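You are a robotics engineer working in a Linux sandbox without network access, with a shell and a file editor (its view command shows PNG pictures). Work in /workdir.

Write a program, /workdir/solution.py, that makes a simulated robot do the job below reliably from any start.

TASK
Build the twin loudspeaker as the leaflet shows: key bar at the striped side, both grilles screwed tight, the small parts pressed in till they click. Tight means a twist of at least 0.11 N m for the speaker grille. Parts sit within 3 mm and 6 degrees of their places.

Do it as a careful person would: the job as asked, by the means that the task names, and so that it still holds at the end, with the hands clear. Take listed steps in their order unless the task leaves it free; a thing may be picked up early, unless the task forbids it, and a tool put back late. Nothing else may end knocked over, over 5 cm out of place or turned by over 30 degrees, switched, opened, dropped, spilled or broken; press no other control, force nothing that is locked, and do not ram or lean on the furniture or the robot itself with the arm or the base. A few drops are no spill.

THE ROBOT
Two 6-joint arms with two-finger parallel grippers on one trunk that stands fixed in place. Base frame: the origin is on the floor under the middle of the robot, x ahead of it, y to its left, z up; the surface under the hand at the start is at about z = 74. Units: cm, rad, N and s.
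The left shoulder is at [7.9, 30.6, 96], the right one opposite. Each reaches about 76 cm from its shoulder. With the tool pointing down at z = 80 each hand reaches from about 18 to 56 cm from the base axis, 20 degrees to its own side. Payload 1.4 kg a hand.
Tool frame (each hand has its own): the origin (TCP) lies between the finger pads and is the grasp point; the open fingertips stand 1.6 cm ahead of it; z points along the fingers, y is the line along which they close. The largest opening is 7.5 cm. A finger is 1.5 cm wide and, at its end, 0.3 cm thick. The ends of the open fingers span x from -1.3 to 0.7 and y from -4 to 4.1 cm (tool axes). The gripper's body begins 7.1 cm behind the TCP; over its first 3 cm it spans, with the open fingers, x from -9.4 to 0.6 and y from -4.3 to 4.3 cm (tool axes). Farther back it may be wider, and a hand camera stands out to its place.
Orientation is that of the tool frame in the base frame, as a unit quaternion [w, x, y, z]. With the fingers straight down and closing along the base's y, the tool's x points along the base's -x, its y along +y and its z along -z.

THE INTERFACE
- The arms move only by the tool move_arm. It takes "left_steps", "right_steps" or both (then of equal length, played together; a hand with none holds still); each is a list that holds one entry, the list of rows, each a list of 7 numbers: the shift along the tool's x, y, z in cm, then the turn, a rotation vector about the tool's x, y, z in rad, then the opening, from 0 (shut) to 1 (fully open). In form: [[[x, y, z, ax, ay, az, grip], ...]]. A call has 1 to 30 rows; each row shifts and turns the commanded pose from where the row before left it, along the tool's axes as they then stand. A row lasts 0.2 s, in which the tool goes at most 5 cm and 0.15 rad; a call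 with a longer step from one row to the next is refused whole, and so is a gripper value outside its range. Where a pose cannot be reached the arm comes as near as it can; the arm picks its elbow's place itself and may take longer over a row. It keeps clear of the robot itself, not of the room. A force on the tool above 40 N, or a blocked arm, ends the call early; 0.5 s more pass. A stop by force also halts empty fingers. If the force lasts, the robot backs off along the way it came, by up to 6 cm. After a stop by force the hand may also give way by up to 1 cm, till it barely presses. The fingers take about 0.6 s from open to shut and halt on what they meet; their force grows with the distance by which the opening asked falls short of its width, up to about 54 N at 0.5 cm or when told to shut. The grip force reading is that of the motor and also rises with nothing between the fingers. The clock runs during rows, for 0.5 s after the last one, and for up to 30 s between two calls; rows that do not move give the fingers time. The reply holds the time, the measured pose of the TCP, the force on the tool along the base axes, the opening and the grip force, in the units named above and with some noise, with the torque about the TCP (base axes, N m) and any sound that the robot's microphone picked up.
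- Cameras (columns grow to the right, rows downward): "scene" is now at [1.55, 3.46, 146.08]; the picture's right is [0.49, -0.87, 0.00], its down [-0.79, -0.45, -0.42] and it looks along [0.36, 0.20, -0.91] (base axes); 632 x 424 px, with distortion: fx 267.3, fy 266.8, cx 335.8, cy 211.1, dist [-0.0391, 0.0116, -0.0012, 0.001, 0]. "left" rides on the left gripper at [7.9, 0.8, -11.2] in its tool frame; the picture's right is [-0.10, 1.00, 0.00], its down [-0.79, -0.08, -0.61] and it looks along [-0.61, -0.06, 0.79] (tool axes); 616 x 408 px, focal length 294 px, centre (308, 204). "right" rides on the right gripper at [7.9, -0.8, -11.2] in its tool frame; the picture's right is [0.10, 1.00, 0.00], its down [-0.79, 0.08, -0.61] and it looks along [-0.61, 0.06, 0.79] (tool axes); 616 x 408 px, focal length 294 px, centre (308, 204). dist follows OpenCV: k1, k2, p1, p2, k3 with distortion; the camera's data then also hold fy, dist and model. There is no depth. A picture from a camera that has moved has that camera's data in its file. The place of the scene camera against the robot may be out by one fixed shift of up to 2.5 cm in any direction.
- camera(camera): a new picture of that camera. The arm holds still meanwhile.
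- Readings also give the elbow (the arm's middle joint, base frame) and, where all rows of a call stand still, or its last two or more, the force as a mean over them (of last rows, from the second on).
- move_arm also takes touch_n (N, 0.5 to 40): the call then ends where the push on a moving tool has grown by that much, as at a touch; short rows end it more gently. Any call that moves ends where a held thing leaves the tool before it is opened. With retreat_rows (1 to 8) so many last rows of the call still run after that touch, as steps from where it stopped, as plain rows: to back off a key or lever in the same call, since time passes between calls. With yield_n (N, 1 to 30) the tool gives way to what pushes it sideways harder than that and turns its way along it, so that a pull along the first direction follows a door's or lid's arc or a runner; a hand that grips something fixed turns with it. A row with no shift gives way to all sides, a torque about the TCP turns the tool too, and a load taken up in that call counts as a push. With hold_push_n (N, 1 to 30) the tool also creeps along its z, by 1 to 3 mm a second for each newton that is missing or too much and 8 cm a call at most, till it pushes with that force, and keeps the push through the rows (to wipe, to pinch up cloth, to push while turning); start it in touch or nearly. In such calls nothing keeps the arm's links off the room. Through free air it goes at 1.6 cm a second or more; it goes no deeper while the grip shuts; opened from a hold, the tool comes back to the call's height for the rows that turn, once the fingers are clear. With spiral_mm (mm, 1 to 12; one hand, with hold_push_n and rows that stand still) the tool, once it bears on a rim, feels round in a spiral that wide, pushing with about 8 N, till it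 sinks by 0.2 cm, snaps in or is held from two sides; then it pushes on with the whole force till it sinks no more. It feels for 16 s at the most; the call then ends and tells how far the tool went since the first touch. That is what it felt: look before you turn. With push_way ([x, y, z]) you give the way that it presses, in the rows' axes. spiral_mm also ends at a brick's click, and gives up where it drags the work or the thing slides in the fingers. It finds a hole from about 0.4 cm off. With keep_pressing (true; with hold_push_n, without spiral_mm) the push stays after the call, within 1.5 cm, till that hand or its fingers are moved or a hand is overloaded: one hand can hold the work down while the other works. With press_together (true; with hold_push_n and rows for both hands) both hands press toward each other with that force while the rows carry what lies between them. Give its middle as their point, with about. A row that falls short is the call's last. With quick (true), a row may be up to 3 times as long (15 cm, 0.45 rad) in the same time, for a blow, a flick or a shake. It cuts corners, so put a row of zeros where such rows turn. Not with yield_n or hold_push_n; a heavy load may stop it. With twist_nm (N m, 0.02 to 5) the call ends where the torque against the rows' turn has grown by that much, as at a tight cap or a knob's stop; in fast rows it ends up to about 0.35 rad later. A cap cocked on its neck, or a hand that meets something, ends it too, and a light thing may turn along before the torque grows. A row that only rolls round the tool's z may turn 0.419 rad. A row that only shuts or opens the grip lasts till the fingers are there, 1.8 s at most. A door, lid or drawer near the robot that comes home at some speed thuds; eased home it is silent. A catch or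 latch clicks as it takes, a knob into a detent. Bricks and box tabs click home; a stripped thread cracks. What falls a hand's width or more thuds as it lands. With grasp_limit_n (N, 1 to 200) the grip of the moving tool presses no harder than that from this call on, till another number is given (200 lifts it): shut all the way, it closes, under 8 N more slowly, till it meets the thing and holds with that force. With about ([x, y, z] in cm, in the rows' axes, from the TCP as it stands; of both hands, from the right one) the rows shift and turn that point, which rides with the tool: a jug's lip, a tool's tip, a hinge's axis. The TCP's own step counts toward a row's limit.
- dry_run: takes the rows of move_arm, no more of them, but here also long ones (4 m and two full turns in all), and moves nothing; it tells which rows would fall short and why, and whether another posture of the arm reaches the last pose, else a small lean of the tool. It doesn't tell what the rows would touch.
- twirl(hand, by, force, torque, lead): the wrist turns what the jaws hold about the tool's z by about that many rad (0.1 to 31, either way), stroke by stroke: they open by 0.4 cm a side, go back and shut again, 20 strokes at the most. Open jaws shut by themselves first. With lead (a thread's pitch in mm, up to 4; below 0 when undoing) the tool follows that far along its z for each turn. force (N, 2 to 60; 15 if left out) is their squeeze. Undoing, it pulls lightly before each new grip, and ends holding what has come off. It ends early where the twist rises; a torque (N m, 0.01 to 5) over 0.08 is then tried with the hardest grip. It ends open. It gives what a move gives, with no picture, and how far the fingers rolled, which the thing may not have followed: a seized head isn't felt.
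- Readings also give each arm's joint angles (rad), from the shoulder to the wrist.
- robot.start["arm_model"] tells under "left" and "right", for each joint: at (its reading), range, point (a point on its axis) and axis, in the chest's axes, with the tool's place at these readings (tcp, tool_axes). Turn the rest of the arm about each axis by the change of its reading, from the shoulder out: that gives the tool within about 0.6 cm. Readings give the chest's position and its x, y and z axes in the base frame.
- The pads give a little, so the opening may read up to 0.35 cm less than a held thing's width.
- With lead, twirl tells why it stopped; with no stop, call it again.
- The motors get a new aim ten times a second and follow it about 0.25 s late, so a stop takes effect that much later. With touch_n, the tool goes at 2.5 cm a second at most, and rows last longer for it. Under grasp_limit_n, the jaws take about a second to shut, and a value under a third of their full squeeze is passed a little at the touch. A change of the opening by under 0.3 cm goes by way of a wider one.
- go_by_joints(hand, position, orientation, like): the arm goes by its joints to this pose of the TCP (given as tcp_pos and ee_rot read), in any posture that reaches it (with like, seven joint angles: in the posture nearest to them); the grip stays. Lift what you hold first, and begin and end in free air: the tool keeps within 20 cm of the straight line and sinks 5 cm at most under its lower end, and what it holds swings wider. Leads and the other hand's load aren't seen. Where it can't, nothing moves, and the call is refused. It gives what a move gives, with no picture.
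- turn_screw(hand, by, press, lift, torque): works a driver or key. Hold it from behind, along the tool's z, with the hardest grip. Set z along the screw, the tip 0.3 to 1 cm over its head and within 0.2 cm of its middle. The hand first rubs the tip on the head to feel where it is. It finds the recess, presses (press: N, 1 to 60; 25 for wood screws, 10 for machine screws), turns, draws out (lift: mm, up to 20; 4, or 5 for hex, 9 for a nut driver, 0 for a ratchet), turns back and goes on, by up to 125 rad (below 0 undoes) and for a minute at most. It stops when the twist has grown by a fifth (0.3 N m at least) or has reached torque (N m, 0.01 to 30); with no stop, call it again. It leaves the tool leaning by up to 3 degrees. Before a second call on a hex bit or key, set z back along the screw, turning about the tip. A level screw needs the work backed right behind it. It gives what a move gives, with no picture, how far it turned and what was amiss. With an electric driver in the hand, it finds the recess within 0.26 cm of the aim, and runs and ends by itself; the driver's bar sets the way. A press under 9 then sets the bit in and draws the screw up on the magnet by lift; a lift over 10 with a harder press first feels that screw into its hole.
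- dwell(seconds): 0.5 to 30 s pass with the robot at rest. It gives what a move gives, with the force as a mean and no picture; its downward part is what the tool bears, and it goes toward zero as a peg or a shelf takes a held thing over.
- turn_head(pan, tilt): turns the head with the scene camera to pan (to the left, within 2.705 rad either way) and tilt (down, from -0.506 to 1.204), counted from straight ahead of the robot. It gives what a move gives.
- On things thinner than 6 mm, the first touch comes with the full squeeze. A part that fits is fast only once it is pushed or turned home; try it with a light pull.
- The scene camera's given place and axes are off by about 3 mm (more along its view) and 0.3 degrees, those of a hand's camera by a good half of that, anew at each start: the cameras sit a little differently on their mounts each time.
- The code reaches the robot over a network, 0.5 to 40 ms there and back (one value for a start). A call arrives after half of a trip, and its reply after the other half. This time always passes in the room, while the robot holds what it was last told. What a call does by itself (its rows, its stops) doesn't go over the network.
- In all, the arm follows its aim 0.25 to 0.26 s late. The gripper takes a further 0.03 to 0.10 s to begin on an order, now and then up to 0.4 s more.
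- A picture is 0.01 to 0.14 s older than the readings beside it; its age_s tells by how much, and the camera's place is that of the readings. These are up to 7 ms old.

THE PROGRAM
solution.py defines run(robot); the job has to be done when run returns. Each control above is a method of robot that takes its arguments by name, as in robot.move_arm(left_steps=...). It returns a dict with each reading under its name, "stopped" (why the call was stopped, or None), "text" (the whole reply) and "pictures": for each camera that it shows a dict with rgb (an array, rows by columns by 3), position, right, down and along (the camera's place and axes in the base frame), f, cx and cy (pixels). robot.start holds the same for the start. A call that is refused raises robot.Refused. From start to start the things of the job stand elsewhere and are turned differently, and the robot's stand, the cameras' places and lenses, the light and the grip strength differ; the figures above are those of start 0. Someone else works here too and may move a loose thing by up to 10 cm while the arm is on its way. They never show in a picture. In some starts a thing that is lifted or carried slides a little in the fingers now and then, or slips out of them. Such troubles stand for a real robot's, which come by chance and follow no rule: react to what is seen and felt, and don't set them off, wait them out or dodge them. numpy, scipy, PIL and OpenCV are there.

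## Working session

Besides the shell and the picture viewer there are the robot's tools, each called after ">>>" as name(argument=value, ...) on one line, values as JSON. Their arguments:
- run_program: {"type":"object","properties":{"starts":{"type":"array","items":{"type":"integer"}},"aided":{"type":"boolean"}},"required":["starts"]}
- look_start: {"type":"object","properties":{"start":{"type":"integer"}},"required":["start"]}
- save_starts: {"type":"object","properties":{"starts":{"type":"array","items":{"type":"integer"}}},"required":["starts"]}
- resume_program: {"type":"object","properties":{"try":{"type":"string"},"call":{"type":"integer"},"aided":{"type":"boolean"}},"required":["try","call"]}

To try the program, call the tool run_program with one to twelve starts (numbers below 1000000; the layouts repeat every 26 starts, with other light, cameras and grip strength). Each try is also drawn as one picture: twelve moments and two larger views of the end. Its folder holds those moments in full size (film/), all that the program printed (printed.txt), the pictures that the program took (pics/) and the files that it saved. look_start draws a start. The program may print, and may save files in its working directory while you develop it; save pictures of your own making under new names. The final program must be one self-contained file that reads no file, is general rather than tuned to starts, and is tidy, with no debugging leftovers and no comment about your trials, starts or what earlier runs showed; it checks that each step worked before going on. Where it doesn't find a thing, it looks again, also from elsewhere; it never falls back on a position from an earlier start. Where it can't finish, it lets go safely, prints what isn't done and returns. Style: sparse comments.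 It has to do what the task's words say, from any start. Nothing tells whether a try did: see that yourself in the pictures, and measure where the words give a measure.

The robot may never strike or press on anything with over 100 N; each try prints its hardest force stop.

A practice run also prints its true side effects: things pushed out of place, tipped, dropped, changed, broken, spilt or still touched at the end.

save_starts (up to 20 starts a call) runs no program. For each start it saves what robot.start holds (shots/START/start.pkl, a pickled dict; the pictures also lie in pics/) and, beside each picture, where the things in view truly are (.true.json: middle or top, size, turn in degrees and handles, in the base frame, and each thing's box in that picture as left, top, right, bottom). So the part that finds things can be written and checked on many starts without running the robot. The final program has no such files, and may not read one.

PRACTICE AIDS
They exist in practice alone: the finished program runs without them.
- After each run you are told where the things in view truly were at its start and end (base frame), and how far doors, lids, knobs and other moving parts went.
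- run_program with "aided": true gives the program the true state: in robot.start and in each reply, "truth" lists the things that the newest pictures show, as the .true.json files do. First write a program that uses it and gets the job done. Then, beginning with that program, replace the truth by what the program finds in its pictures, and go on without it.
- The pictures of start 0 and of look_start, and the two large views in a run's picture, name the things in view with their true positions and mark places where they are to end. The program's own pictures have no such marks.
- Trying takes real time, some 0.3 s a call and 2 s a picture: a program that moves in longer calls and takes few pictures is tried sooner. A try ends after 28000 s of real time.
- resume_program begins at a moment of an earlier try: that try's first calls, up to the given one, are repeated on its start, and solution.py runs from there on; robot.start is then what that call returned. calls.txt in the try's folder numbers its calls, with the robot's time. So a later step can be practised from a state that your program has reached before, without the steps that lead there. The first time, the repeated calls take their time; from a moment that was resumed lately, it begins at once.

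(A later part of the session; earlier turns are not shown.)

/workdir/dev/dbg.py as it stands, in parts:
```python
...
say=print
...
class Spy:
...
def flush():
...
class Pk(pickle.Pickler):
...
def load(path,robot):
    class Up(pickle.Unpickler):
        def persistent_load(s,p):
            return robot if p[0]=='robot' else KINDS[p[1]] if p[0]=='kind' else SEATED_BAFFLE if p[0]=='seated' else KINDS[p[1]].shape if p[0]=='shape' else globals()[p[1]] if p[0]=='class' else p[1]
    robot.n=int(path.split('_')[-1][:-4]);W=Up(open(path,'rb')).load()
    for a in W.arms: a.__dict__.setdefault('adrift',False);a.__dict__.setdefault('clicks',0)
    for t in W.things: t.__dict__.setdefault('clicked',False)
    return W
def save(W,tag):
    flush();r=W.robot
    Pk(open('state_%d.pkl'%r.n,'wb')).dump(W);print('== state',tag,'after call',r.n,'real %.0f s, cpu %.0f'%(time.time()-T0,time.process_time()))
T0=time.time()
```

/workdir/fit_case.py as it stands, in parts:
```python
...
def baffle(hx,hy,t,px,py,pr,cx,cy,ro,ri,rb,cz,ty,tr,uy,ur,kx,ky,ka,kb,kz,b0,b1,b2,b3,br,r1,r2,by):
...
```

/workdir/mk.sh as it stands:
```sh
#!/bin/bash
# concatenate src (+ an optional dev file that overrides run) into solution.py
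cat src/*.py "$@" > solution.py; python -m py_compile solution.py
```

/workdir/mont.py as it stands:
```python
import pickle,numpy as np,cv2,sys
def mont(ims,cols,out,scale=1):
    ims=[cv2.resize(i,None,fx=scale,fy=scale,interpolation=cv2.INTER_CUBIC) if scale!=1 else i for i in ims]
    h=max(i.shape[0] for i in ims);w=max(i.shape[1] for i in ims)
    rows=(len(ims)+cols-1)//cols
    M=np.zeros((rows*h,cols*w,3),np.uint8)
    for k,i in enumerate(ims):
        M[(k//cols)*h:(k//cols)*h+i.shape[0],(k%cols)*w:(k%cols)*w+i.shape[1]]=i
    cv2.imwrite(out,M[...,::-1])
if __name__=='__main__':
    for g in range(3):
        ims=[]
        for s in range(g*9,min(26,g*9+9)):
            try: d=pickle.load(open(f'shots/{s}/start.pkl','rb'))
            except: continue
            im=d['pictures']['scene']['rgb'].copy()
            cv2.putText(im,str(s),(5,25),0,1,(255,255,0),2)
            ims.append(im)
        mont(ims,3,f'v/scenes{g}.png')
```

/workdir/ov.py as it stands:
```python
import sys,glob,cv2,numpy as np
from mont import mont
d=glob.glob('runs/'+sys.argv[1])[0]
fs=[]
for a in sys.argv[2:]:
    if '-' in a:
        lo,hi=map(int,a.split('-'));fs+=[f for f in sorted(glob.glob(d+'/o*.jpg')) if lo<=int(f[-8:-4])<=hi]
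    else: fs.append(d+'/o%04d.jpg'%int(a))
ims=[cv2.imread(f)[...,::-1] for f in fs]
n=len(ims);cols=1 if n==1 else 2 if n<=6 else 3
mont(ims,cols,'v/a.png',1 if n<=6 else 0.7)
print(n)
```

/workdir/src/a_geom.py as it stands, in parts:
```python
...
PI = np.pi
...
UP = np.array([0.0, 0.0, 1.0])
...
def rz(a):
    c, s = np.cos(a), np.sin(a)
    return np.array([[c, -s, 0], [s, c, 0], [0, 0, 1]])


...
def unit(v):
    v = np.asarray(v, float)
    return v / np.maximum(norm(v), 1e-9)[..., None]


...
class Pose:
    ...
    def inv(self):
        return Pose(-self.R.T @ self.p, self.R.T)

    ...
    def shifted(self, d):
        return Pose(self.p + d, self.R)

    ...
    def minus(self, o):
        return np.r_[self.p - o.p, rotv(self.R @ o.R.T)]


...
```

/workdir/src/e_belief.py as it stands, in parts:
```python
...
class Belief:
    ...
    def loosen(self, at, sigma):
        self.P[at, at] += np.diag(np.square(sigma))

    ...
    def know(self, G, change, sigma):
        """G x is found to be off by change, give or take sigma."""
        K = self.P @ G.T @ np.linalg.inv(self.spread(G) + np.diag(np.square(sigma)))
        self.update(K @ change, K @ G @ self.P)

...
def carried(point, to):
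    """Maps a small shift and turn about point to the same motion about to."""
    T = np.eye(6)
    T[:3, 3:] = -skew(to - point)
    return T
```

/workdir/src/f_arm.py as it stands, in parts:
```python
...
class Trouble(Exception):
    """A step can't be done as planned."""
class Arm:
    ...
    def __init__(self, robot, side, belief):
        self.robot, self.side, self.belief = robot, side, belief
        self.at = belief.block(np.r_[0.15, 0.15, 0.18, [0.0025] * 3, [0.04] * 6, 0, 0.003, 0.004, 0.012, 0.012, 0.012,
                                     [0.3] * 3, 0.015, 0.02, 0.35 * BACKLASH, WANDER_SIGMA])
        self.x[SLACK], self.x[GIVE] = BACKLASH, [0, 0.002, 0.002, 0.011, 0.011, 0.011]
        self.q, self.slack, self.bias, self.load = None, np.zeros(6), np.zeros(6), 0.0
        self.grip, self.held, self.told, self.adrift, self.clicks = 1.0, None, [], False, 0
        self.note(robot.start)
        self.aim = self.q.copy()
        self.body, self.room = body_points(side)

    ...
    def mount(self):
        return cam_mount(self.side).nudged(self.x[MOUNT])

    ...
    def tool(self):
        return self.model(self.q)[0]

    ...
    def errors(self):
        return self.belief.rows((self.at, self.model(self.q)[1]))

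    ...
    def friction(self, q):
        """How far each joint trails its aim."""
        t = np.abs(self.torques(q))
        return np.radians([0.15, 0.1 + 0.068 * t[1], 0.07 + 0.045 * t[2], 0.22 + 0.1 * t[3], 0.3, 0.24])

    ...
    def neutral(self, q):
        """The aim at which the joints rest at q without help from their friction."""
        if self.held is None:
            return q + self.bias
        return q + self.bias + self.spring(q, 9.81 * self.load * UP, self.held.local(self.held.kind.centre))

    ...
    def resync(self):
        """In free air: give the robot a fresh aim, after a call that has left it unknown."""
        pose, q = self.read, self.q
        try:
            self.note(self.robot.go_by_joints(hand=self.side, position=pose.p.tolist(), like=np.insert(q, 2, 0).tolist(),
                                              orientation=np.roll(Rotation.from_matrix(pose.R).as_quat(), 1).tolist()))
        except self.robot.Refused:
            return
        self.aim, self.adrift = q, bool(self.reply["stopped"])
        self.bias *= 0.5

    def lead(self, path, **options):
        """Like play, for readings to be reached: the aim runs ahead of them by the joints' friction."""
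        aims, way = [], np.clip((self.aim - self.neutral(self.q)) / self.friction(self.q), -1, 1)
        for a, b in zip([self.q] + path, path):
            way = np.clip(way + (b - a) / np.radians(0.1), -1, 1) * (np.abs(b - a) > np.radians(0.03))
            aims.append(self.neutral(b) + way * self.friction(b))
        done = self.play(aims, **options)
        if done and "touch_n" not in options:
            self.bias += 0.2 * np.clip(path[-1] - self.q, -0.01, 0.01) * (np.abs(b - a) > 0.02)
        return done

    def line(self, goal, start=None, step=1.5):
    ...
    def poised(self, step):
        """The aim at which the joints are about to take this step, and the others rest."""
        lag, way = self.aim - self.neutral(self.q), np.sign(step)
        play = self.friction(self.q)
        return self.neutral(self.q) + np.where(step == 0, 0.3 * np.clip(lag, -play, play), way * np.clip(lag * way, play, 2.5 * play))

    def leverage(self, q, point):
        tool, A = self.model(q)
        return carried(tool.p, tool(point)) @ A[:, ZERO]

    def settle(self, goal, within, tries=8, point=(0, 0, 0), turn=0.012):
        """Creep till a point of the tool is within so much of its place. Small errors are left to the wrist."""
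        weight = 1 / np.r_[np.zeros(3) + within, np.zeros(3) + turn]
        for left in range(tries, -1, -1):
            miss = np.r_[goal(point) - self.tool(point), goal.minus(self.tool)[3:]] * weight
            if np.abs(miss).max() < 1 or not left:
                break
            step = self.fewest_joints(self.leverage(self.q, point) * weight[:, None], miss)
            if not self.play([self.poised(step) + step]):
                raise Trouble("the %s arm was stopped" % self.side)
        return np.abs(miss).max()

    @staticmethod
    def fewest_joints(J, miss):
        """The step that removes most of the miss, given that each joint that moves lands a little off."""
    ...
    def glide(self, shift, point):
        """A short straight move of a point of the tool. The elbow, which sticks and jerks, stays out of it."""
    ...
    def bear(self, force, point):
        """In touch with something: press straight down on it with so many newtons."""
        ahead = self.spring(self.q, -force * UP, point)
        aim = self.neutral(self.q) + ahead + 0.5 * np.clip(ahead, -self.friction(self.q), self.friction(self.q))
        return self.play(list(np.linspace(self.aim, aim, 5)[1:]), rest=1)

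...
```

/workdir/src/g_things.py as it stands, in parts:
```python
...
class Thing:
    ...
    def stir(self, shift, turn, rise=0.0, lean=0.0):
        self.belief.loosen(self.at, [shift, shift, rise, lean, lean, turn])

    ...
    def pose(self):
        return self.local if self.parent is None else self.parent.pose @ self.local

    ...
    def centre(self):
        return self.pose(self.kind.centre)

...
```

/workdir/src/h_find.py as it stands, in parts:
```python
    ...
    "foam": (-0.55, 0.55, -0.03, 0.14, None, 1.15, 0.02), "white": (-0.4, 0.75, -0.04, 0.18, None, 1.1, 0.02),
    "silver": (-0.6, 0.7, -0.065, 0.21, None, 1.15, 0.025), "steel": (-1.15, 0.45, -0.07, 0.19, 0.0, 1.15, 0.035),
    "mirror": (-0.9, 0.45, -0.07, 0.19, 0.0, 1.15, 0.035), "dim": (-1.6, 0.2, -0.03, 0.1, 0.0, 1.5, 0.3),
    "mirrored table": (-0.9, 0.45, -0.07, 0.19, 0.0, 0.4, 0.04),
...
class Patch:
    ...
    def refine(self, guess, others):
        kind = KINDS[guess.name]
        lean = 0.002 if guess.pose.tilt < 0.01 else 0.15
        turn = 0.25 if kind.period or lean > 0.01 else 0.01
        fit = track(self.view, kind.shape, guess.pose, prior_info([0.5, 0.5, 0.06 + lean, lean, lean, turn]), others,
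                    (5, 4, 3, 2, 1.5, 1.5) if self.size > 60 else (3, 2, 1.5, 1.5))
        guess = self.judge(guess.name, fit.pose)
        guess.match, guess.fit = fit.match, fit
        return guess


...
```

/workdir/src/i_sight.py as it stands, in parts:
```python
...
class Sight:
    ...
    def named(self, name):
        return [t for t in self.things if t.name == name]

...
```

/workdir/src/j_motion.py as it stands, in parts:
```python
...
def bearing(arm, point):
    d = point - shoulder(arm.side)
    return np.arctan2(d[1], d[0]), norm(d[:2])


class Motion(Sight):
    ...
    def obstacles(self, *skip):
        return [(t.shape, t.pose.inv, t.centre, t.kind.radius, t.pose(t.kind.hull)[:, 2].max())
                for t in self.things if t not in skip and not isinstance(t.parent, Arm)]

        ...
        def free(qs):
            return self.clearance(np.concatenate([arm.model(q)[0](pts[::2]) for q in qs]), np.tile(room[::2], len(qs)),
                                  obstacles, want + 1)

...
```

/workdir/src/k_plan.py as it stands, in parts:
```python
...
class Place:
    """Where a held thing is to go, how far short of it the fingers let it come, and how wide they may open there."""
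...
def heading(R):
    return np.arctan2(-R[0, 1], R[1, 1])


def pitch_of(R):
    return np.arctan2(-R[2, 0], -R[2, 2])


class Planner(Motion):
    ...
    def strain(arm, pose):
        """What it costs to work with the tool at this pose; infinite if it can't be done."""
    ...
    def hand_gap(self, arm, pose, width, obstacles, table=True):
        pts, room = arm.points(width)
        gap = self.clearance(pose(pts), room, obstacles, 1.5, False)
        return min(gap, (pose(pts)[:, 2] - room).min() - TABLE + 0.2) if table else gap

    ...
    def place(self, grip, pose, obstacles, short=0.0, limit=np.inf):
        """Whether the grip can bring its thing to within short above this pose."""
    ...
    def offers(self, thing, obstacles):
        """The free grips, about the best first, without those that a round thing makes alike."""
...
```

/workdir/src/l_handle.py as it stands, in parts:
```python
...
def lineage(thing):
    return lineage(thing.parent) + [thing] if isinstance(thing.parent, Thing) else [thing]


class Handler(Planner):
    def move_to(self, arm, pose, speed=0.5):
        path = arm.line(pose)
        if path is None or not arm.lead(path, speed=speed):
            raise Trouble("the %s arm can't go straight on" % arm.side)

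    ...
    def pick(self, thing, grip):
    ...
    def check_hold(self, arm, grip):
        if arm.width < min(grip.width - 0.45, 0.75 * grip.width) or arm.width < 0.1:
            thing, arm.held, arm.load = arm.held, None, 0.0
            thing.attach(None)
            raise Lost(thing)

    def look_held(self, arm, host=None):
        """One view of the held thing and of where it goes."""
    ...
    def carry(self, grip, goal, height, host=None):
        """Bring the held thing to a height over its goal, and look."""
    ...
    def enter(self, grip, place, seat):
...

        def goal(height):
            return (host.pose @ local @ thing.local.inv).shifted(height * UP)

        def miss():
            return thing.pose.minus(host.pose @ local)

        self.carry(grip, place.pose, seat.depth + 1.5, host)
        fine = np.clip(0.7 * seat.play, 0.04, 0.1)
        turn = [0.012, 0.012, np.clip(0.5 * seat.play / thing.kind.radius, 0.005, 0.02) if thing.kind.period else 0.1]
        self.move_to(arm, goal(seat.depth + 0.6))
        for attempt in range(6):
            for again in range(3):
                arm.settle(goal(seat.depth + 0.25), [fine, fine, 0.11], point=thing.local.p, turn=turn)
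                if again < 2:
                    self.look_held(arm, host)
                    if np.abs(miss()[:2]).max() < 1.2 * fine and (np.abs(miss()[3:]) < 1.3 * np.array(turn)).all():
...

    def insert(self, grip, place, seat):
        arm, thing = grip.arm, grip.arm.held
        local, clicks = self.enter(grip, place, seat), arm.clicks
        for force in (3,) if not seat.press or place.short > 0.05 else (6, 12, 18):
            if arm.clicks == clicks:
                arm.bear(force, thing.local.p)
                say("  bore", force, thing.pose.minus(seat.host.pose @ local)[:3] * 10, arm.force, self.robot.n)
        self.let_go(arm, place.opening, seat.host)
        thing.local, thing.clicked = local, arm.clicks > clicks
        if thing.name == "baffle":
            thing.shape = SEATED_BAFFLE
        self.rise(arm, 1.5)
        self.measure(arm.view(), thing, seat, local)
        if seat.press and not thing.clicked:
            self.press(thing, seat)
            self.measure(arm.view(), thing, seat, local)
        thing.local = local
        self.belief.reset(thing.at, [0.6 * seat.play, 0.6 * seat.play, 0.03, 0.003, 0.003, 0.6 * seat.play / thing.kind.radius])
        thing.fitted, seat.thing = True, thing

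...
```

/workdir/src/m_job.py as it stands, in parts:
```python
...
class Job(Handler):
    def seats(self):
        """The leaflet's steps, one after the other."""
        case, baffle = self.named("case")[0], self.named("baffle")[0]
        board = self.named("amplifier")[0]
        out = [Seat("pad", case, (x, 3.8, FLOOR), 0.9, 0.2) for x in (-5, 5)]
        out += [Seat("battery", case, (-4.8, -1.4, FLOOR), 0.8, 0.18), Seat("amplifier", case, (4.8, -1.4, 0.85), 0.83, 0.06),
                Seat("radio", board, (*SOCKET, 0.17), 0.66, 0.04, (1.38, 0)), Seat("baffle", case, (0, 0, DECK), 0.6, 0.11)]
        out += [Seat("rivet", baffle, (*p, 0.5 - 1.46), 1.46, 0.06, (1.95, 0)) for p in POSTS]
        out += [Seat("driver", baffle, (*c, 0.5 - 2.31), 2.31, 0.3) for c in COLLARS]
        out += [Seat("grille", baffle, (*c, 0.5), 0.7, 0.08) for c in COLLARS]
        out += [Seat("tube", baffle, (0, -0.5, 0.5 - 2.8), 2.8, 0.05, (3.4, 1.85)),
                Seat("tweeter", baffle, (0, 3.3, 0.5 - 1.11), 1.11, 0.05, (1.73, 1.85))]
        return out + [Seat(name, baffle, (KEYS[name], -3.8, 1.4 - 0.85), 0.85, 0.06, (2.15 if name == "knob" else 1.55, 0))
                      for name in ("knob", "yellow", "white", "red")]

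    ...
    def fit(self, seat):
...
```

```bash
cd /workdir; python - <<'E'
p='src/h_find.py';s=open(p).read()
s=s.replace('"silver": (-0.6, 0.7, -0.065, 0.21, None, 1.15, 0.025)','"silver": (-0.6, 0.7, -0.095, 0.215, 0.6, 1.25, 0.04)')
s=s.replace('"mirror": (-0.9, 0.45, -0.07, 0.19, 0.0, 1.15, 0.035)','"mirror": (-0.9, 0.2, -0.08, 0.19, 0.0, 1.15, 0.035)')
s=s.replace('''        lean = 0.002 if guess.pose.tilt < 0.01 else 0.15
''','''        lean = 0.002 if guess.pose.tilt < 0.01 else 0.06
''')
open(p,'w').write(s)
E
N=3 python idt.py  016_start2 62 -7  016_start8 44 -39 016_start1 66.5 -38.5; grep -n "settle\|AIMS" dev/t4.py | head; sed -n 1,400p runs/021_start2/printed.txt | tail -60
```

```text
016_start2 0041 d26 px 409 ('knob', 'tilt 0', 'score 253 share 0.45 match 0.77 seen 0.92') 2.1s
016_start2 0031 d30 px 7 ('white', 'tilt 90', 'score 4 share 0.31 match 0.24 seen 0.08') 0.7s
016_start2 0027 d34 px 306 ('knob', 'tilt 0', 'score 194 share 0.42 match 0.78 seen 1.00') 2.2s
016_start8 0058 d26 px 627 ('knob', 'tilt 0', 'score 477 share 0.48 match 0.66 seen 1.00') 3.0s
016_start8 0052 d27 px 691 ('knob', 'tilt 0', 'score 535 share 0.59 match 0.66 seen 1.00') 2.2s
016_start8 0056 d27 px 265 ('knob', 'tilt 0', 'score 148 share 0.30 match 0.81 seen 0.72') 1.6s
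016_start1 0048 d22 px 1080 ('knob', 'tilt 89', 'score 756 share 0.73 match 0.78 seen 1.00') 2.0s
016_start1 0044 d31 px 531 ('knob', 'tilt 90', 'score 367 share 0.69 match 0.79 seen 0.97') 1.4s
  bore 3 [0.24 0.69 1.42] [ 1.9 -2.3  4.8] 435
  measured [match 0.66 of 155, match 0.68 of 204] match 0.72 of 24 [-0.02  0.27  1.89] [-0.16 -1.44  0.  ] 440
  pressed 2 [1.55 0.1  2.76] [-0.6  0.4  2.4] 447
  #448 move_arm heard: snap
  pressed 7 [0.97 0.35 0.38] [-2.4  1.1  7.3] 449
  measured [match 0.69 of 176, match 0.77 of 196] match 0.86 of 24 [0.02 0.32 1.46] [-1.04 -1.91  0.  ] 452
== state rivet after call 452 real 360 s, cpu 17
fit rivet at 43.3, -18.3 right pitch 18 cost 1.0 short 0.4
  grip miss [ 0.29 -0.31  0.27]
  width 1.23 of 1.4 19.2
   hosts [match 0.79 of 201, match 0.75 of 301] [3, 0]   held match 0.31 of 18 0 [ 0.79 -0.    2.8 ] [ 0.35 -0.45 24.33]
   hosts [match 0.80 of 181, match 0.75 of 308] [1, 0]   held match 0.35 of 19 5 [ 0.97 -0.01  2.85] [ 0.51 -1.89 25.52]
   hosts [match 0.80 of 180, match 0.75 of 302] [1, 0]   held match 0.36 of 19 0 [ 0.98 -0.02  2.85] [ 0.85 -2.21 25.28]
  aligned [-1.06  0.14 17.28] [ 1.2  -2.36  1.89] 489
  lowered [ 0.65  0.52 11.77] [ 1.01 -2.57  1.88] to 7.1 490
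   hosts [match 0.78 of 174, match 0.75 of 305] [1, 0]   held match 0.33 of 18 0 [ 0.98 -0.02  2.85] [ 0.58 -2.94 26.11]
  blocked [ 1.22  1.12 12.59] [ 1.1  -2.69  1.86] 491
   hosts [match 0.79 of 182, match 0.75 of 309] [0, 0]   held match 0.31 of 19 0 [ 0.98 -0.02  2.85] [ 0.3  -2.1  25.67]
   hosts [match 0.79 of 182, match 0.76 of 311] [2, 1]   held match 0.32 of 19 0 [ 0.98 -0.02  2.85] [ 0.35 -1.9  25.77]
  aligned [-1.52 -0.96 15.21] [ 0.38 -1.47  1.69] 518
  lowered [-0.59 -0.54 11.79] [ 0.4  -1.5   1.66] to 7.1 519
   hosts [match 0.79 of 175, match 0.75 of 303] [1, 1]   held match 0.39 of 18 1 [ 0.95 -0.02  2.84] [ 0.86 -2.78 25.97]
  blocked [-0.38  0.42 12.71] [ 1.35 -2.48  1.72] 520
   hosts [match 0.78 of 181, match 0.75 of 310] [0, 0]   held match 0.27 of 19 0 [ 0.95 -0.02  2.84] [ 0.63 -2.25 26.45]
   hosts [match 0.77 of 193, match 0.76 of 318] [2, 0]   held match 0.30 of 19 0 [ 0.95 -0.02  2.84] [ 0.41 -2.44 27.45]
  aligned [-0.71  0.54 15.55] [ 0.83 -1.92  3.31] 547
  lowered [ 0.77  1.24 11.88] [ 0.77 -2.01  3.23] to 7.1 548
   hosts [match 0.80 of 174, match 0.75 of 310] [2, 0]   held match 0.33 of 18 0 [ 0.95 -0.02  2.84] [ 0.48 -2.35 27.52]
  blocked [ 1.09  2.13 12.78] [ 0.88 -2.15  3.25] 549
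   hosts [match 0.80 of 180, match 0.75 of 317] [0, 0]   held match 0.34 of 19 0 [ 0.95 -0.02  2.84] [ 0.09 -1.49 27.86]
   hosts [match 0.80 of 185, match 0.76 of 320] [0, 0]   held match 0.30 of 19 0 [ 0.95 -0.02  2.84] [-0.03 -1.79 28.87]
  aligned [-0.79 -1.47 13.91] [ 0.16 -1.3   2.59] 576
  lowered [-0.35  0.14 12.62] [ 0.31 -1.48  2.68] to 7.1 577
   hosts [match 0.80 of 174, match 0.75 of 305] [0, 0]   held match 0.35 of 18 0 [ 0.95 -0.02  2.84] [ 0.1  -1.6  26.94]
  blocked [-0.3   0.47 12.93] [ 0.35 -1.51  2.69] 578
   hosts [match 0.78 of 187, match 0.76 of 313] [2, 0]   held match 0.27 of 19 0 [ 0.95 -0.02  2.84] [ 0.16 -2.1  27.99]
   hosts [match 0.80 of 182, match 0.76 of 317] [0, 0]   held match 0.27 of 19 0 [ 0.95 -0.02  2.84] [ 0.   -1.72 27.69]
  aligned [ 1.05  1.16 15.16] [ 0.27 -1.35  3.42] 605
  lowered [ 1.3   1.67 12.44] [ 0.26 -1.35  3.44] to 7.1 606
   hosts [match 0.80 of 175, match 0.75 of 312] [0, 0]   held match 0.32 of 18 0 [ 0.95 -0.02  2.84] [ 0.04 -1.51 27.71]
  blocked [ 1.5   1.96 12.81] [ 0.28 -1.43  3.46] 607
   hosts [match 0.80 of 178, match 0.77 of 310] [0, 0]   held match 0.23 of 20 4 [ 0.95 -0.02  2.84] [-0.08 -1.02 26.38]
   hosts [match 0.78 of 184, match 0.77 of 309] [2, 1]   held match 0.27 of 22 8 [ 0.95 -0.02  2.84] [-0.03 -0.91 25.63]
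  aligned [-1.58 -0.93 16.21] [-0.17 -0.23  0.89] 634
  lowered [ 0.45  0.89 12.03] [ 0.02 -0.6   0.92] to 7.1 635
   hosts [match 0.80 of 174, match 0.75 of 305] [1, 0]   held match 0.29 of 20 5 [ 0.95 -0.02  2.84] [ 0.01 -0.71 25.12]
  blocked [ 0.68  1.18 12.79] [ 0.09 -0.66  0.9 ] 636
Traceback (most recent call last):
  File "solution.py", line 2397, in run
    W.fit(seat);save(W,seat.name)
    ~~~~~^^^^^^
  File "solution.py", line 2319, in fit
    return self.insert(grip, place, seat)
           ~~~~~~~~~~~^^^^^^^^^^^^^^^^^^^
  File "solution.py", line 2196, in insert
    local, clicks = self.enter(grip, place, seat), arm.clicks
                    ~~~~~~~~~~^^^^^^^^^^^^^^^^^^^
  File "solution.py", line 2192, in enter
    raise Trouble("the %s doesn't go in" % thing.name)
<run_path>.Trouble: the rivet doesn't go in
```

```bash
cd /workdir; python - <<'E'
p='src/f_arm.py';s=open(p).read()
s=s.replace("self.q, self.slack, self.bias, self.load = None, np.zeros(6), np.zeros(6), 0.0","self.q, self.slack, self.bias, self.drag, self.load = None, np.zeros(6), np.zeros(6), np.zeros(6), 0.0")
s=s.replace("self.grip, self.held, self.told, self.adrift, self.clicks = 1.0, None, [], False, 0","self.grip, self.held, self.told, self.adrift, self.clicks = 1.0, None, [], True, 0")
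s=s.replace("0.22 + 0.1 * t[3], 0.3, 0.24])","0.22 + 0.1 * t[3], 0.3, 0.24]) * (1 + self.drag)")
s=s.replace('''        self.bias *= 0.5
''','')
s=s.replace('''        done = self.play(aims, **options)
        if done and "touch_n" not in options:
            self.bias += 0.2 * np.clip(path[-1] - self.q, -0.01, 0.01) * (np.abs(b - a) > 0.02)
        return done
''','''        return self.play(aims, **options)
''')
s=s.replace('''            step = self.fewest_joints(self.leverage(self.q, point) * weight[:, None], miss)
            if not self.play([self.poised(step) + step]):
                raise Trouble("the %s arm was stopped" % self.side)
        return np.abs(miss).max()
''','''            step, before = self.fewest_joints(self.leverage(self.q, point) * weight[:, None], miss), self.q
            if not self.play([self.poised(step) + step]):
                raise Trouble("the %s arm was stopped" % self.side)
            way, play = np.sign(step), self.friction(self.q)
            more = np.clip((self.aim - self.neutral(self.q)) / play - way, -0.6, 0.6) * ((self.q - before) * way > 0.002)
            self.bias = np.clip(self.bias + 0.08 * more * play, -0.5 * play, 0.5 * play)
            self.drag = np.clip(self.drag + 0.12 * more * way, -0.4, 0.8)
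        return np.abs(miss).max()
''')
open(p,'w').write(s)

p='src/l_handle.py';s=open(p).read()
a=s.index("        fine = np.clip(0.7");b=s.index("    def insert(")
s=s[:a]+'''        fine, lean = np.clip(0.7 * seat.play, 0.05, 0.1), 0.022 if thing.kind.size < 4.5 else 0.012
        turn = np.array([lean, lean, np.clip(0.5 * seat.play / thing.kind.radius, 0.005, 0.02) if thing.kind.period else 0.1])
        self.move_to(arm, goal(seat.depth + 0.6))
        away = unit((place.pose.p - arm.tool(arm.mount.p)) * [1, 1, 0])
        for aside in np.outer([0, 0, -0.12, 0.12, -0.24, 0.24], away):
            for again in range(3):
                arm.settle(goal(seat.depth + 0.25).shifted(aside), [fine, fine, 0.11], point=thing.local.p, turn=turn)
                if again < 2:
                    self.look_held(arm, host)
                    if np.abs(miss()[:2] - aside[:2]).max() < 1.2 * fine and (np.abs(miss()[3:]) < 1.3 * turn).all():
                        break
            say("  aligned", miss()[:3] * 10, np.degrees(miss()[3:]), self.robot.n)
            self.check_hold(arm, grip)
            low = max(seat.depth - 0.75, place.short - 0.15)
            arm.glide(low * UP + aside - miss()[:3], thing.local.p)
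            say("  lowered", miss()[:3] * 10, np.degrees(miss()[3:]), "to", low * 10, self.robot.n)
            if miss()[2] < seat.depth - min(0.35, 0.5 * (seat.depth - low)):
                if miss()[2] > place.short + 0.9:
                    self.move_to(arm, goal(place.short + 0.3).shifted(miss()[:3] * [0.5, 0.5, 0]), 0.15)
                if low > place.short:
                    arm.glide((place.short - 0.2 - miss()[2]) * UP, thing.local.p)
                    say("  down", miss()[:3] * 10, np.degrees(miss()[3:]), self.robot.n)
                return local
            self.belief.loosen(thing.at, [0.06, 0.005, 0.06, 0.005, 0.03, 0.005])
            lineage(host)[0].stir(0.04, 0.003)
            if seat.play < 0.1:
                self.belief.know((thing.errors() - carried(host.pose.p, thing.pose.p) @ host.errors())[2:3],
                                 [seat.depth - 0.05 - miss()[2]], [0.1])
            self.look_held(arm, host)
            say("  blocked", miss()[:3] * 10, np.degrees(miss()[3:]), self.robot.n)
            arm.glide((seat.depth + 0.35 - miss()[2]) * UP, thing.local.p)
        raise Trouble("the %s doesn't go in" % thing.name)

'''+s[b:]
open(p,'w').write(s)
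p='src/m_job.py';s=open(p).read()
s=s.replace('(*p, 0.5 - 1.46), 1.46, 0.06, (1.95, 0))','(*p, 0.5 - 1.355), 1.355, 0.06, (1.98, 0))')
s=s.replace('1.4 - 0.85), 0.85, 0.06','1.4 - 0.82), 0.82, 0.06')
open(p,'w').write(s)
p='dev/dbg.py';s=open(p).read()
s=s.replace("a.__dict__.setdefault('clicks',0)","a.__dict__.setdefault('clicks',0);a.__dict__.setdefault('drag',np.zeros(6))")
s=s.replace("    Pk(open(","    pickle.dump(AIMS,open('aims.pkl','wb'));Pk(open(")
open(p,'w').write(s)
E
cat > dev/t3.py <<'E'
def run(robot):
    robot=Spy(robot);W=load('/workdir/runs/021_start2/state_452.pkl',robot)
    try:
        for a in W.arms: a.bias[:]=0;a.adrift=True
        for t in W.named('rivet'):
            if t.fitted: t.local.p[2]+=0.105
        for seat in W.seats()[9:12]:
            W.fit(seat);save(W,seat.name);print([(np.degrees(a.bias),a.drag) for a in W.arms])
    except Exception: traceback.print_exc()
    flush()
E
./mk.sh dev/dbg.py dev/t3.py
```

```text
(no output)
```

>>> resume_program(try="021_start2", call=452)

```text
start 2: the program ran to its end; ended at 687 s after 101 calls; force stops 0; side effects: none; picture: runs/022_start2/film.png
truly, at the start (base frame, cm): speaker case middle [53.0, 5.0, 76.5], turned -90.0 degrees; battery pack middle [49.7, 24.8, 74.9], turned 36.0 degrees; amplifier board middle [41.2, 11.5, 74.7], turned 88.0 degrees; damping pad middle [49.3, 33.1, 75.0], turned -110.0 degrees; damping pad middle [35.6, 50.0, 75.0], turned 114.0 degrees; baffle plate middle [36.3, 29.5, 74.7], turned -88.0 degrees; speaker driver middle [32.8, -38.4, 75.5], turned 23.0 degrees; speaker driver middle [40.9, -0.9, 75.5], turned 115.0 degrees; radio module middle [45.7, -35.0, 74.7], turned -166.0 degrees; push rivet middle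 [57.1, 19.6, 75.0], turned 84.0 degrees; push rivet middle [39.9, -15.6, 75.0], turned -84.0 degrees; push rivet middle [34.4, 9.7, 75.0], turned -67.0 degrees; push rivet middle [44.0, -18.9, 75.0], turned 152.0 degrees; speaker grille middle [40.8, -26.9, 74.6], turned -134.0 degrees; speaker grille middle [45.0, -52.5, 74.6], turned -105.0 degrees; tweeter middle [61.1, -34.0, 75.1], turned 28.0 degrees
truly, at the end (base frame, cm): speaker case middle [37.5, 9.5, 76.5], turned 1.0 degrees; amplifier board middle [42.2, 8.1, 75.6], turned 1.0 degrees; baffle plate middle [37.4, 9.5, 79.1], turned 1.0 degrees; speaker driver middle [31.0, 10.6, 78.1], turned 100.0 degrees; speaker driver middle [43.8, 10.8, 78.1], turned 129.0 degrees; push rivet middle [27.5, 13.7, 78.6], turned 60.0 degrees; push rivet middle [47.3, 14.1, 78.6], turned -35.0 degrees; push rivet middle [27.6, 4.9, 78.6], turned -78.0 degrees; push rivet middle [47.4, 5.3, 78.6], turned 178.0 degrees; speaker grille middle [40.8, -26.9, 74.6], turned -134.0 degrees; speaker grille middle [45.0, -52.5, 74.6], turned -105.0 degrees; tweeter middle [61.1, -34.0, 75.1], turned 28.0 degrees; bass tube middle [64.6, -44.7, 75.7], turned 121.0 degrees; red button middle [43.7, -10.3, 74.8], turned 41.0 degrees; white button middle [61.2, -39.8, 74.8], turned -169.0 degrees; yellow button middle [36.0, -8.9, 74.8], turned -78.0 degrees
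 to 6.05 487
  down [0.08 0.01 1.86] [-0.79 -0.61  2.25] 488
  bore 3 [-0.4  -0.1   1.29] [-2.2 -1.8  3.6] 489
  measured [match 0.80 of 194, match 0.75 of 303] match 0.81 of 51 [-0.02  0.13  2.05] [0.75 0.12 0.  ] 494
  #499 move_arm heard: snap
  pressed 2 [-0.63  0.71  1.16] [-1.1  0.2  3.3] 499
  measured [match 0.82 of 191, match 0.74 of 283] match 0.80 of 51 [-0.13  0.06  0.75] [ 0.56 -0.27  0.  ] 502
== state rivet after call 502 real 316 s, cpu 3
[(array([0., 0., 0., 0., 0., 0.]), array([0., 0., 0., 0., 0., 0.])), (array([ 0.  ,  0.03,  0.  ,  0.01, -0.  ,  0.01]), array([ 0.  , -0.04,  0.  , -0.2 ,  0.  ,  0.27]))]
fit driver at 32.4, -38.2 right pitch 10 cost 0.4 short 0.3
  grip miss [ 0.77 -0.16 -0.5 ]
  width 4.26 of 4.4 22.8
   hosts [match 0.78 of 292, match 0.80 of 519] [3, 6]   held match 0.87 of 82 0 [ 0.4  -0.    4.07] [-0.11  0.47 77.04]
   hosts [match 0.79 of 285, match 0.80 of 506] [1, 5]   held match 0.84 of 82 0 [ 0.4  -0.    4.07] [-0.03  0.22 76.66]
  aligned [-0.99  0.03 25.04] [-0.21  0.16 -0.15] 514
  lowered [-1.19  0.25 13.97] [-0.47  0.26 -0.09] to 15.600000000000001 515
  down [-1.56 -0.65  4.28] [-0.24  0.1  -0.09] 517
  bore 3 [-2.03 -0.45  4.26] [2.4 2.2 4.9] 518
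  measured [match 0.78 of 313, match 0.78 of 492] match 0.67 of 66 [-3.52  2.07 -1.3 ] [ 1.21  5.75 -0.  ] 523
== state driver after call 523 real 344 s, cpu 5
[(array([0., 0., 0., 0., 0., 0.]), array([0., 0., 0., 0., 0., 0.])), (array([-0.01,  0.05,  0.  , -0.01, -0.01,  0.01]), array([ 0.07,  0.04,  0.  , -0.06, -0.05,  0.27]))]
fit driver at 40.1, -0.4 left pitch 10 cost 0.6 short 0.3
  grip miss [-0.49  0.67  0.22]
  width 4.26 of 4.4 21.6
   hosts [match 0.57 of 188, match 0.79 of 396] [4, 6]   held match 0.78 of 78 1 [ 0.45 -0.02  3.88] [ 0.02  0.32 14.58]
   hosts [match 0.67 of 157, match 0.80 of 375] [1, 6]   held match 0.74 of 78 0 [ 0.44 -0.02  3.89] [ 0.35 -0.2  16.05]
  aligned [-0.44 -0.23 25.8 ] [ 0.33 -0.15  1.13] 544
  lowered [ 0.47 -0.15 15.63] [0.65 0.13 1.12] to 15.600000000000001 545
  down [-0.56 -1.3   5.8 ] [0.16 0.27 0.02] 547
  bore 3 [-0.65 -1.25  5.72] [ 2.5 -0.8  4.6] 548
  measured [match 0.69 of 187, match 0.79 of 377] match 0.56 of 96 [-3.21  2.79  4.83] [2.49 1.06 0.  ] 553
== state driver after call 553 real 379 s, cpu 7
[(array([ 0.  , -0.12,  0.  , -0.03,  0.01, -0.02]), array([ 0.  , -0.02,  0.  ,  0.  , -0.05, -0.14])), (array([-0.01,  0.05,  0.  , -0.01, -0.01,  0.01]), array([ 0.07,  0.04,  0.  , -0.06, -0.05,  0.27]))]
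```

```bash
cd /workdir; head -12 runs/022_start2/printed.txt; python ov.py 022_start2 514-553
```

```text
fit rivet at 43.3, -18.3 right pitch 18 cost 1.0 short 0.4
  grip miss [ 0.08 -0.25  0.1 ]
  width 1.26 of 1.4 19.0
   hosts [match 0.80 of 202, match 0.76 of 305] [4, 0]   held match 0.73 of 49 0 [0.64 0.01 2.76] [ 0.33 -0.82 24.38]
   hosts [match 0.78 of 183, match 0.74 of 321] [2, 0]   held match 0.76 of 49 0 [0.63 0.   2.77] [-0.75 -0.89 26.95]
   hosts [match 0.78 of 180, match 0.75 of 319] [1, 1]   held match 0.78 of 49 0 [0.63 0.   2.77] [-0.32 -0.68 25.36]
  aligned [ 0.22  0.33 17.13] [-0.5  -0.98  2.32] 486
  lowered [0.69 0.47 7.35] [-0.6  -0.85  2.25] to 6.05 487
  down [0.08 0.01 1.86] [-0.79 -0.61  2.25] 488
  bore 3 [-0.4  -0.1   1.29] [-2.2 -1.8  3.6] 489
  measured [match 0.80 of 194, match 0.75 of 303] match 0.81 of 51 [-0.02  0.13  2.05] [0.75 0.12 0.  ] 494
  #499 move_arm heard: snap
7
```

View /workdir/v/a.png

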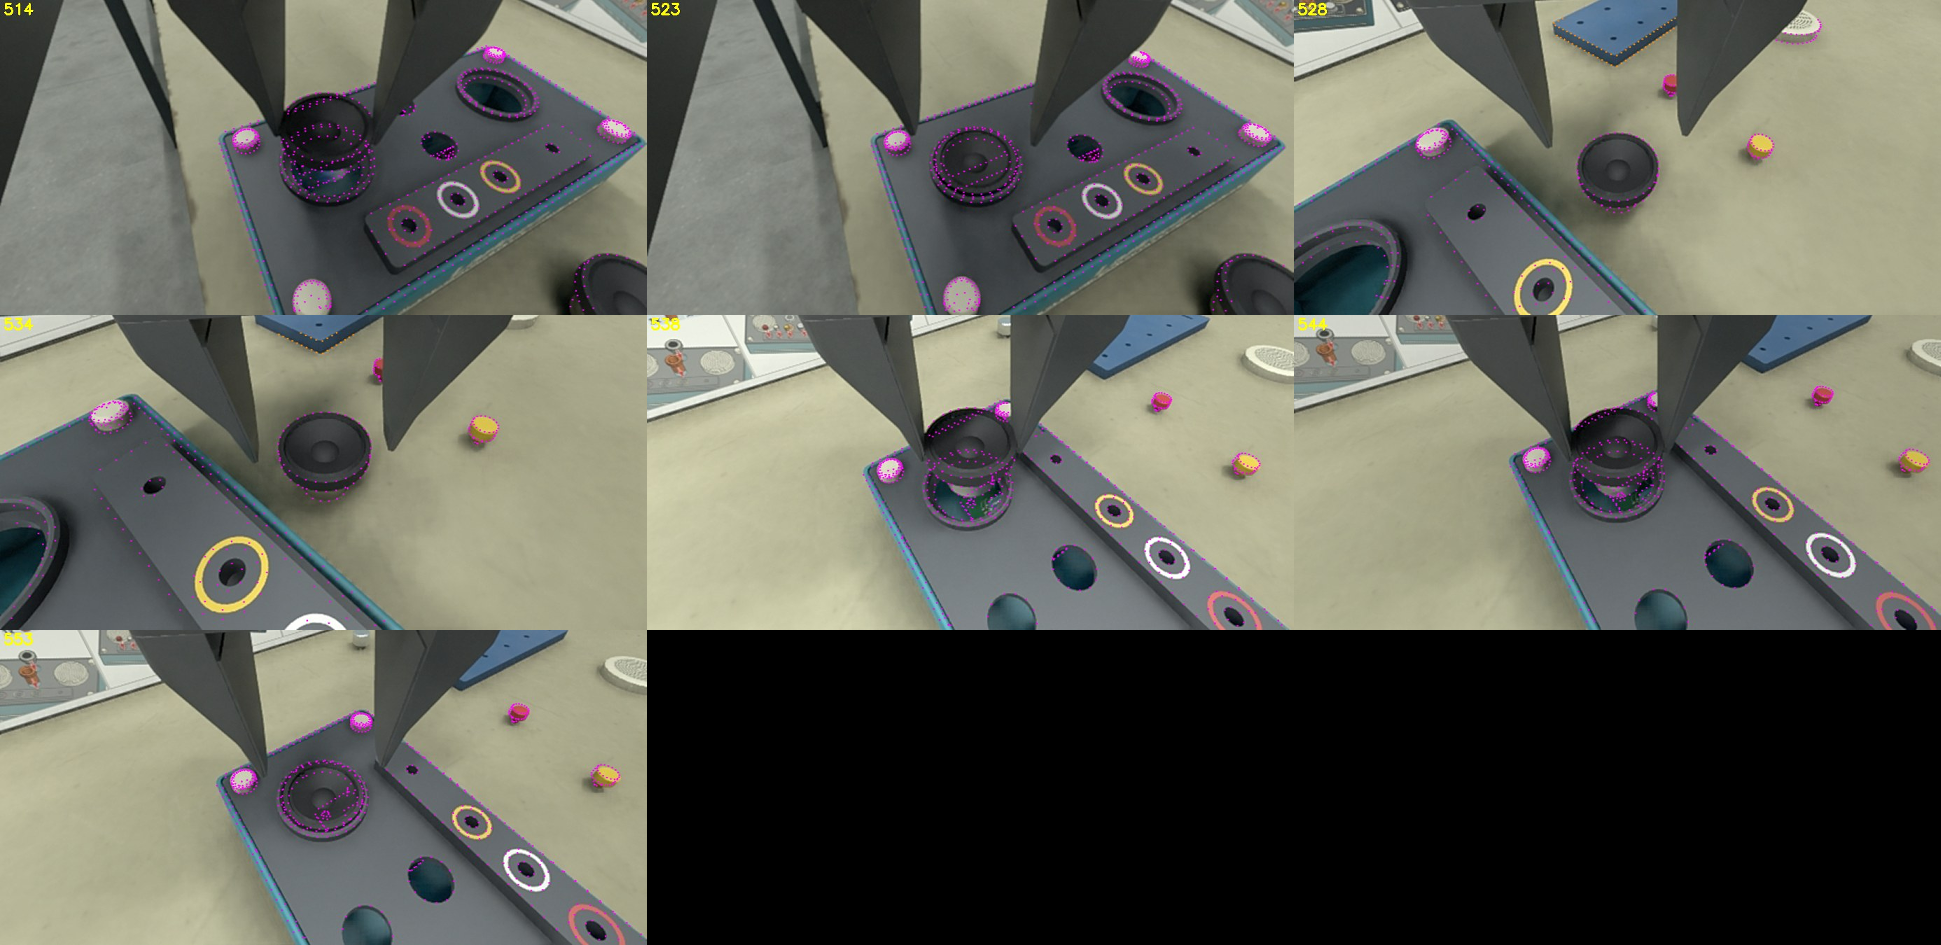

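```bash
cd /workdir; cat > dev/t5.py <<'E'
def run(robot):
    robot=Spy(robot);W=load('/workdir/runs/022_start2/state_553.pkl',robot)
    try:
        seat=W.seats()[12];case=W.named('case')[0];baffle=seat.host
        g=min(W.named('grille'),key=lambda t:-t.centre[1])
        grip=[o for o in W.offers(g,W.obstacles(g)) if abs(pitch_of(g.pose.R@o.tool.R))<.05 and o.arm.side=='right'][0];arm=grip.arm
        obst=W.obstacles(g);az=bearing(arm,seat.pose.p)[0];free=[]
        for turn in np.radians(np.arange(-130,131,10)):
            pose=seat.pose@Pose(R=rz(az+turn-heading(seat.pose.R@grip.tool.R)));tool=pose@grip.tool
            free.append((round(np.degrees(az+turn)),round(W.strain(arm,tool),1),round(W.hand_gap(arm,tool,6.8,obst),2)))
        print(free)
        hi=np.radians(45);pose=seat.pose@Pose(R=rz(hi+PI/2*0-heading(seat.pose.R@grip.tool.R)))
        ok=[f[0] for f in free if f[1]<3 and f[2]>.15];runs=np.split(ok,np.flatnonzero(np.diff(ok)>11)+1);best=max(runs,key=len);print(best)
        pose=seat.pose@Pose(R=rz(np.radians(best[-1])-heading(seat.pose.R@grip.tool.R)))
        W.pick(g,grip);place=Place(pose,0,0,6.8);local=baffle.pose.inv@pose
        W.carry(grip,pose,2.2,baffle)
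        def goal(h): return (baffle.pose@local@g.local.inv).shifted(h*UP)
        def miss(): m=g.pose.minus(baffle.pose@local);return np.r_[m[:3]*10,np.degrees(m[3:])]
        W.move_to(arm,goal(1.3))
        for i in range(2):
            arm.settle(goal(1.0),[.05,.05,.1],point=g.local.p,turn=[.008,.008,.1]);W.look_held(arm,baffle);print(miss())
        arm.glide(-miss()[:3]/10,g.local.p);print('lowered',miss());arm.bear(3,g.local.p);W.look_held(arm,baffle);print('bore',miss())
        W.grip_,W.best=grip,best;save(W,'on')
    except Exception: traceback.print_exc()
    flush()
E
./mk.sh dev/dbg.py dev/t5.py; grep -c . runs/022_start2/calls.txt; tail -3 runs/022_start2/calls.txt | cut -c1-200
```

```text
553
551 686.2 s move_arm
552 687.3 s move_arm
553 687.3 s camera
```

>>> resume_program(try="022_start2", call=553)

```text
start 2: the program ran to its end; ended at 716 s after 19 calls; force stops 0; side effects: twin grille0 is still touched; picture: runs/023_start2/film.png
truly, at the start (base frame, cm): speaker case middle [53.0, 5.0, 76.5], turned -90.0 degrees; battery pack middle [49.7, 24.8, 74.9], turned 36.0 degrees; amplifier board middle [41.2, 11.5, 74.7], turned 88.0 degrees; damping pad middle [49.3, 33.1, 75.0], turned -110.0 degrees; damping pad middle [35.6, 50.0, 75.0], turned 114.0 degrees; baffle plate middle [36.3, 29.5, 74.7], turned -88.0 degrees; speaker driver middle [32.8, -38.4, 75.5], turned 23.0 degrees; speaker driver middle [40.9, -0.9, 75.5], turned 115.0 degrees; radio module middle [45.7, -35.0, 74.7], turned -166.0 degrees; push rivet middle [57.1, 19.6, 75.0], turned 84.0 degrees; push rivet middle [39.9, -15.6, 75.0], turned -84.0 degrees; push rivet middle [34.4, 9.7, 75.0], turned -67.0 degrees; push rivet middle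 [44.0, -18.9, 75.0], turned 152.0 degrees; speaker grille middle [40.8, -26.9, 74.6], turned -134.0 degrees; speaker grille middle [45.0, -52.5, 74.6], turned -105.0 degrees; tweeter middle [61.1, -34.0, 75.1], turned 28.0 degrees
truly, at the end (base frame, cm): speaker case middle [37.5, 9.5, 76.5], turned 1.0 degrees; battery pack middle [32.6, 8.1, 75.5], turned 1.0 degrees; amplifier board middle [42.2, 8.1, 75.6], turned 1.0 degrees; baffle plate middle [37.4, 9.5, 79.1], turned 1.0 degrees; speaker driver middle [43.7, 10.8, 78.1], turned 129.0 degrees; push rivet middle [27.5, 13.7, 78.6], turned 60.0 degrees; push rivet middle [47.3, 14.1, 78.6], turned -35.0 degrees; push rivet middle [27.6, 4.9, 78.6], turned -78.0 degrees; push rivet middle [47.4, 5.3, 78.6], turned 178.0 degrees; speaker grille middle [31.0, 10.7, 79.9], turned 19.0 degrees; speaker grille middle [45.0, -52.5, 74.6], turned -105.0 degrees; tweeter middle [61.1, -34.0, 75.1], turned 28.0 degrees; bass tube middle [64.6, -44.7, 75.7], turned 121.0 degrees; red button middle [43.7, -10.3, 74.8], turned 41.0 degrees; white button middle [61.2, -39.8, 74.8], turned -169.0 degrees; yellow button middle [36.0, -8.9, 74.8], turned -78.0 degrees
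[(-70, inf, np.float64(0.29)), (-60, np.float64(0.8), np.float64(0.29)), (-50, np.float64(0.4), np.float64(0.29)), (-40, np.float64(0.3), np.float64(0.29)), (-30, np.float64(0.3), np.float64(0.29)), (-20, np.float64(0.3), np.float64(0.13)), (-10, np.float64(0.3), np.float64(-0.02)), (0, np.float64(0.3), np.float64(0.03)), (10, np.float64(0.4), np.float64(0.02)), (20, np.float64(0.5), np.float64(0.07)), (30, np.float64(0.6), np.float64(0.2)), (40, np.float64(0.7), np.float64(0.29)), (50, np.float64(0.7), np.float64(0.29)), (60, np.float64(0.7), np.float64(0.27)), (70, np.float64(0.7), np.float64(0.29)), (80, np.float64(0.7), np.float64(0.29)), (90, np.float64(0.6), np.float64(0.29)), (100, np.float64(0.5), np.float64(0.29)), (110, np.float64(0.4), np.float64(0.29)), (120, np.float64(0.3), np.float64(0.29)), (130, np.float64(0.3), np.float64(0.29)), (140, np.float64(0.3), np.float64(0.29)), (150, np.float64(0.3), np.float64(0.29)), (160, np.float64(0.4), np.float64(0.29)), (170, np.float64(0.4), np.float64(0.05)), (180, inf, np.float64(0.04)), (190, inf, np.float64(0.05))]
[ 30  40  50  60  70  80  90 100 110 120 130 140 150 160]
  grip miss [ 1.37 -1.4   1.23]
  width 5.77 of 5.9 22.0
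   hosts [match 0.84 of 147, match 0.89 of 237] [1, 6]   held match 0.58 of 73 1 [-0.06  0.    1.72] [ -0.17  -0.07 153.91]
   hosts [match 0.70 of 177, match 0.90 of 218] [10, 14]   held match 0.66 of 73 0 [-0.06  0.01  1.72] [  0.32   0.35 153.59]
[-2.42  1.03  9.04 -0.23  0.27 -0.41]
   hosts [match 0.73 of 175, match 0.92 of 220] [1, 5]   held match 0.66 of 73 0 [-0.06  0.01  1.72] [  0.37   0.16 153.46]
[-1.41  0.8  10.3  -0.09  0.28 -0.53]
lowered [-0.4   0.63  2.95 -0.46  0.06 -0.54]
   hosts [match 0.44 of 191, match 0.15 of 219] [11, 5]   held match 0.78 of 69 1 [-0.07  0.01  1.72] [  0.34   0.57 153.37]
bore [-3.04  1.89  2.44 -0.39  0.32 -0.63]
== state on after call 572 real 128 s, cpu 2
```

```bash
cd /workdir; ls runs | tail -3; cat runs/023_start2/printed.txt | tail -12 | cut -c1-220; python ov.py 023_start2 560-572
```

```text
021_start2
022_start2
023_start2
[ 30  40  50  60  70  80  90 100 110 120 130 140 150 160]
  grip miss [ 1.37 -1.4   1.23]
  width 5.77 of 5.9 22.0
   hosts [match 0.84 of 147, match 0.89 of 237] [1, 6]   held match 0.58 of 73 1 [-0.06  0.    1.72] [ -0.17  -0.07 153.91]
   hosts [match 0.70 of 177, match 0.90 of 218] [10, 14]   held match 0.66 of 73 0 [-0.06  0.01  1.72] [  0.32   0.35 153.59]
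[-2.42  1.03  9.04 -0.23  0.27 -0.41]
   hosts [match 0.73 of 175, match 0.92 of 220] [1, 5]   held match 0.66 of 73 0 [-0.06  0.01  1.72] [  0.37   0.16 153.46]
[-1.41  0.8  10.3  -0.09  0.28 -0.53]
lowered [-0.4   0.63  2.95 -0.46  0.06 -0.54]
   hosts [match 0.44 of 191, match 0.15 of 219] [11, 5]   held match 0.78 of 69 1 [-0.07  0.01  1.72] [  0.34   0.57 153.37]
bore [-3.04  1.89  2.44 -0.39  0.32 -0.63]
== state on after call 572 real 128 s, cpu 2
5
```

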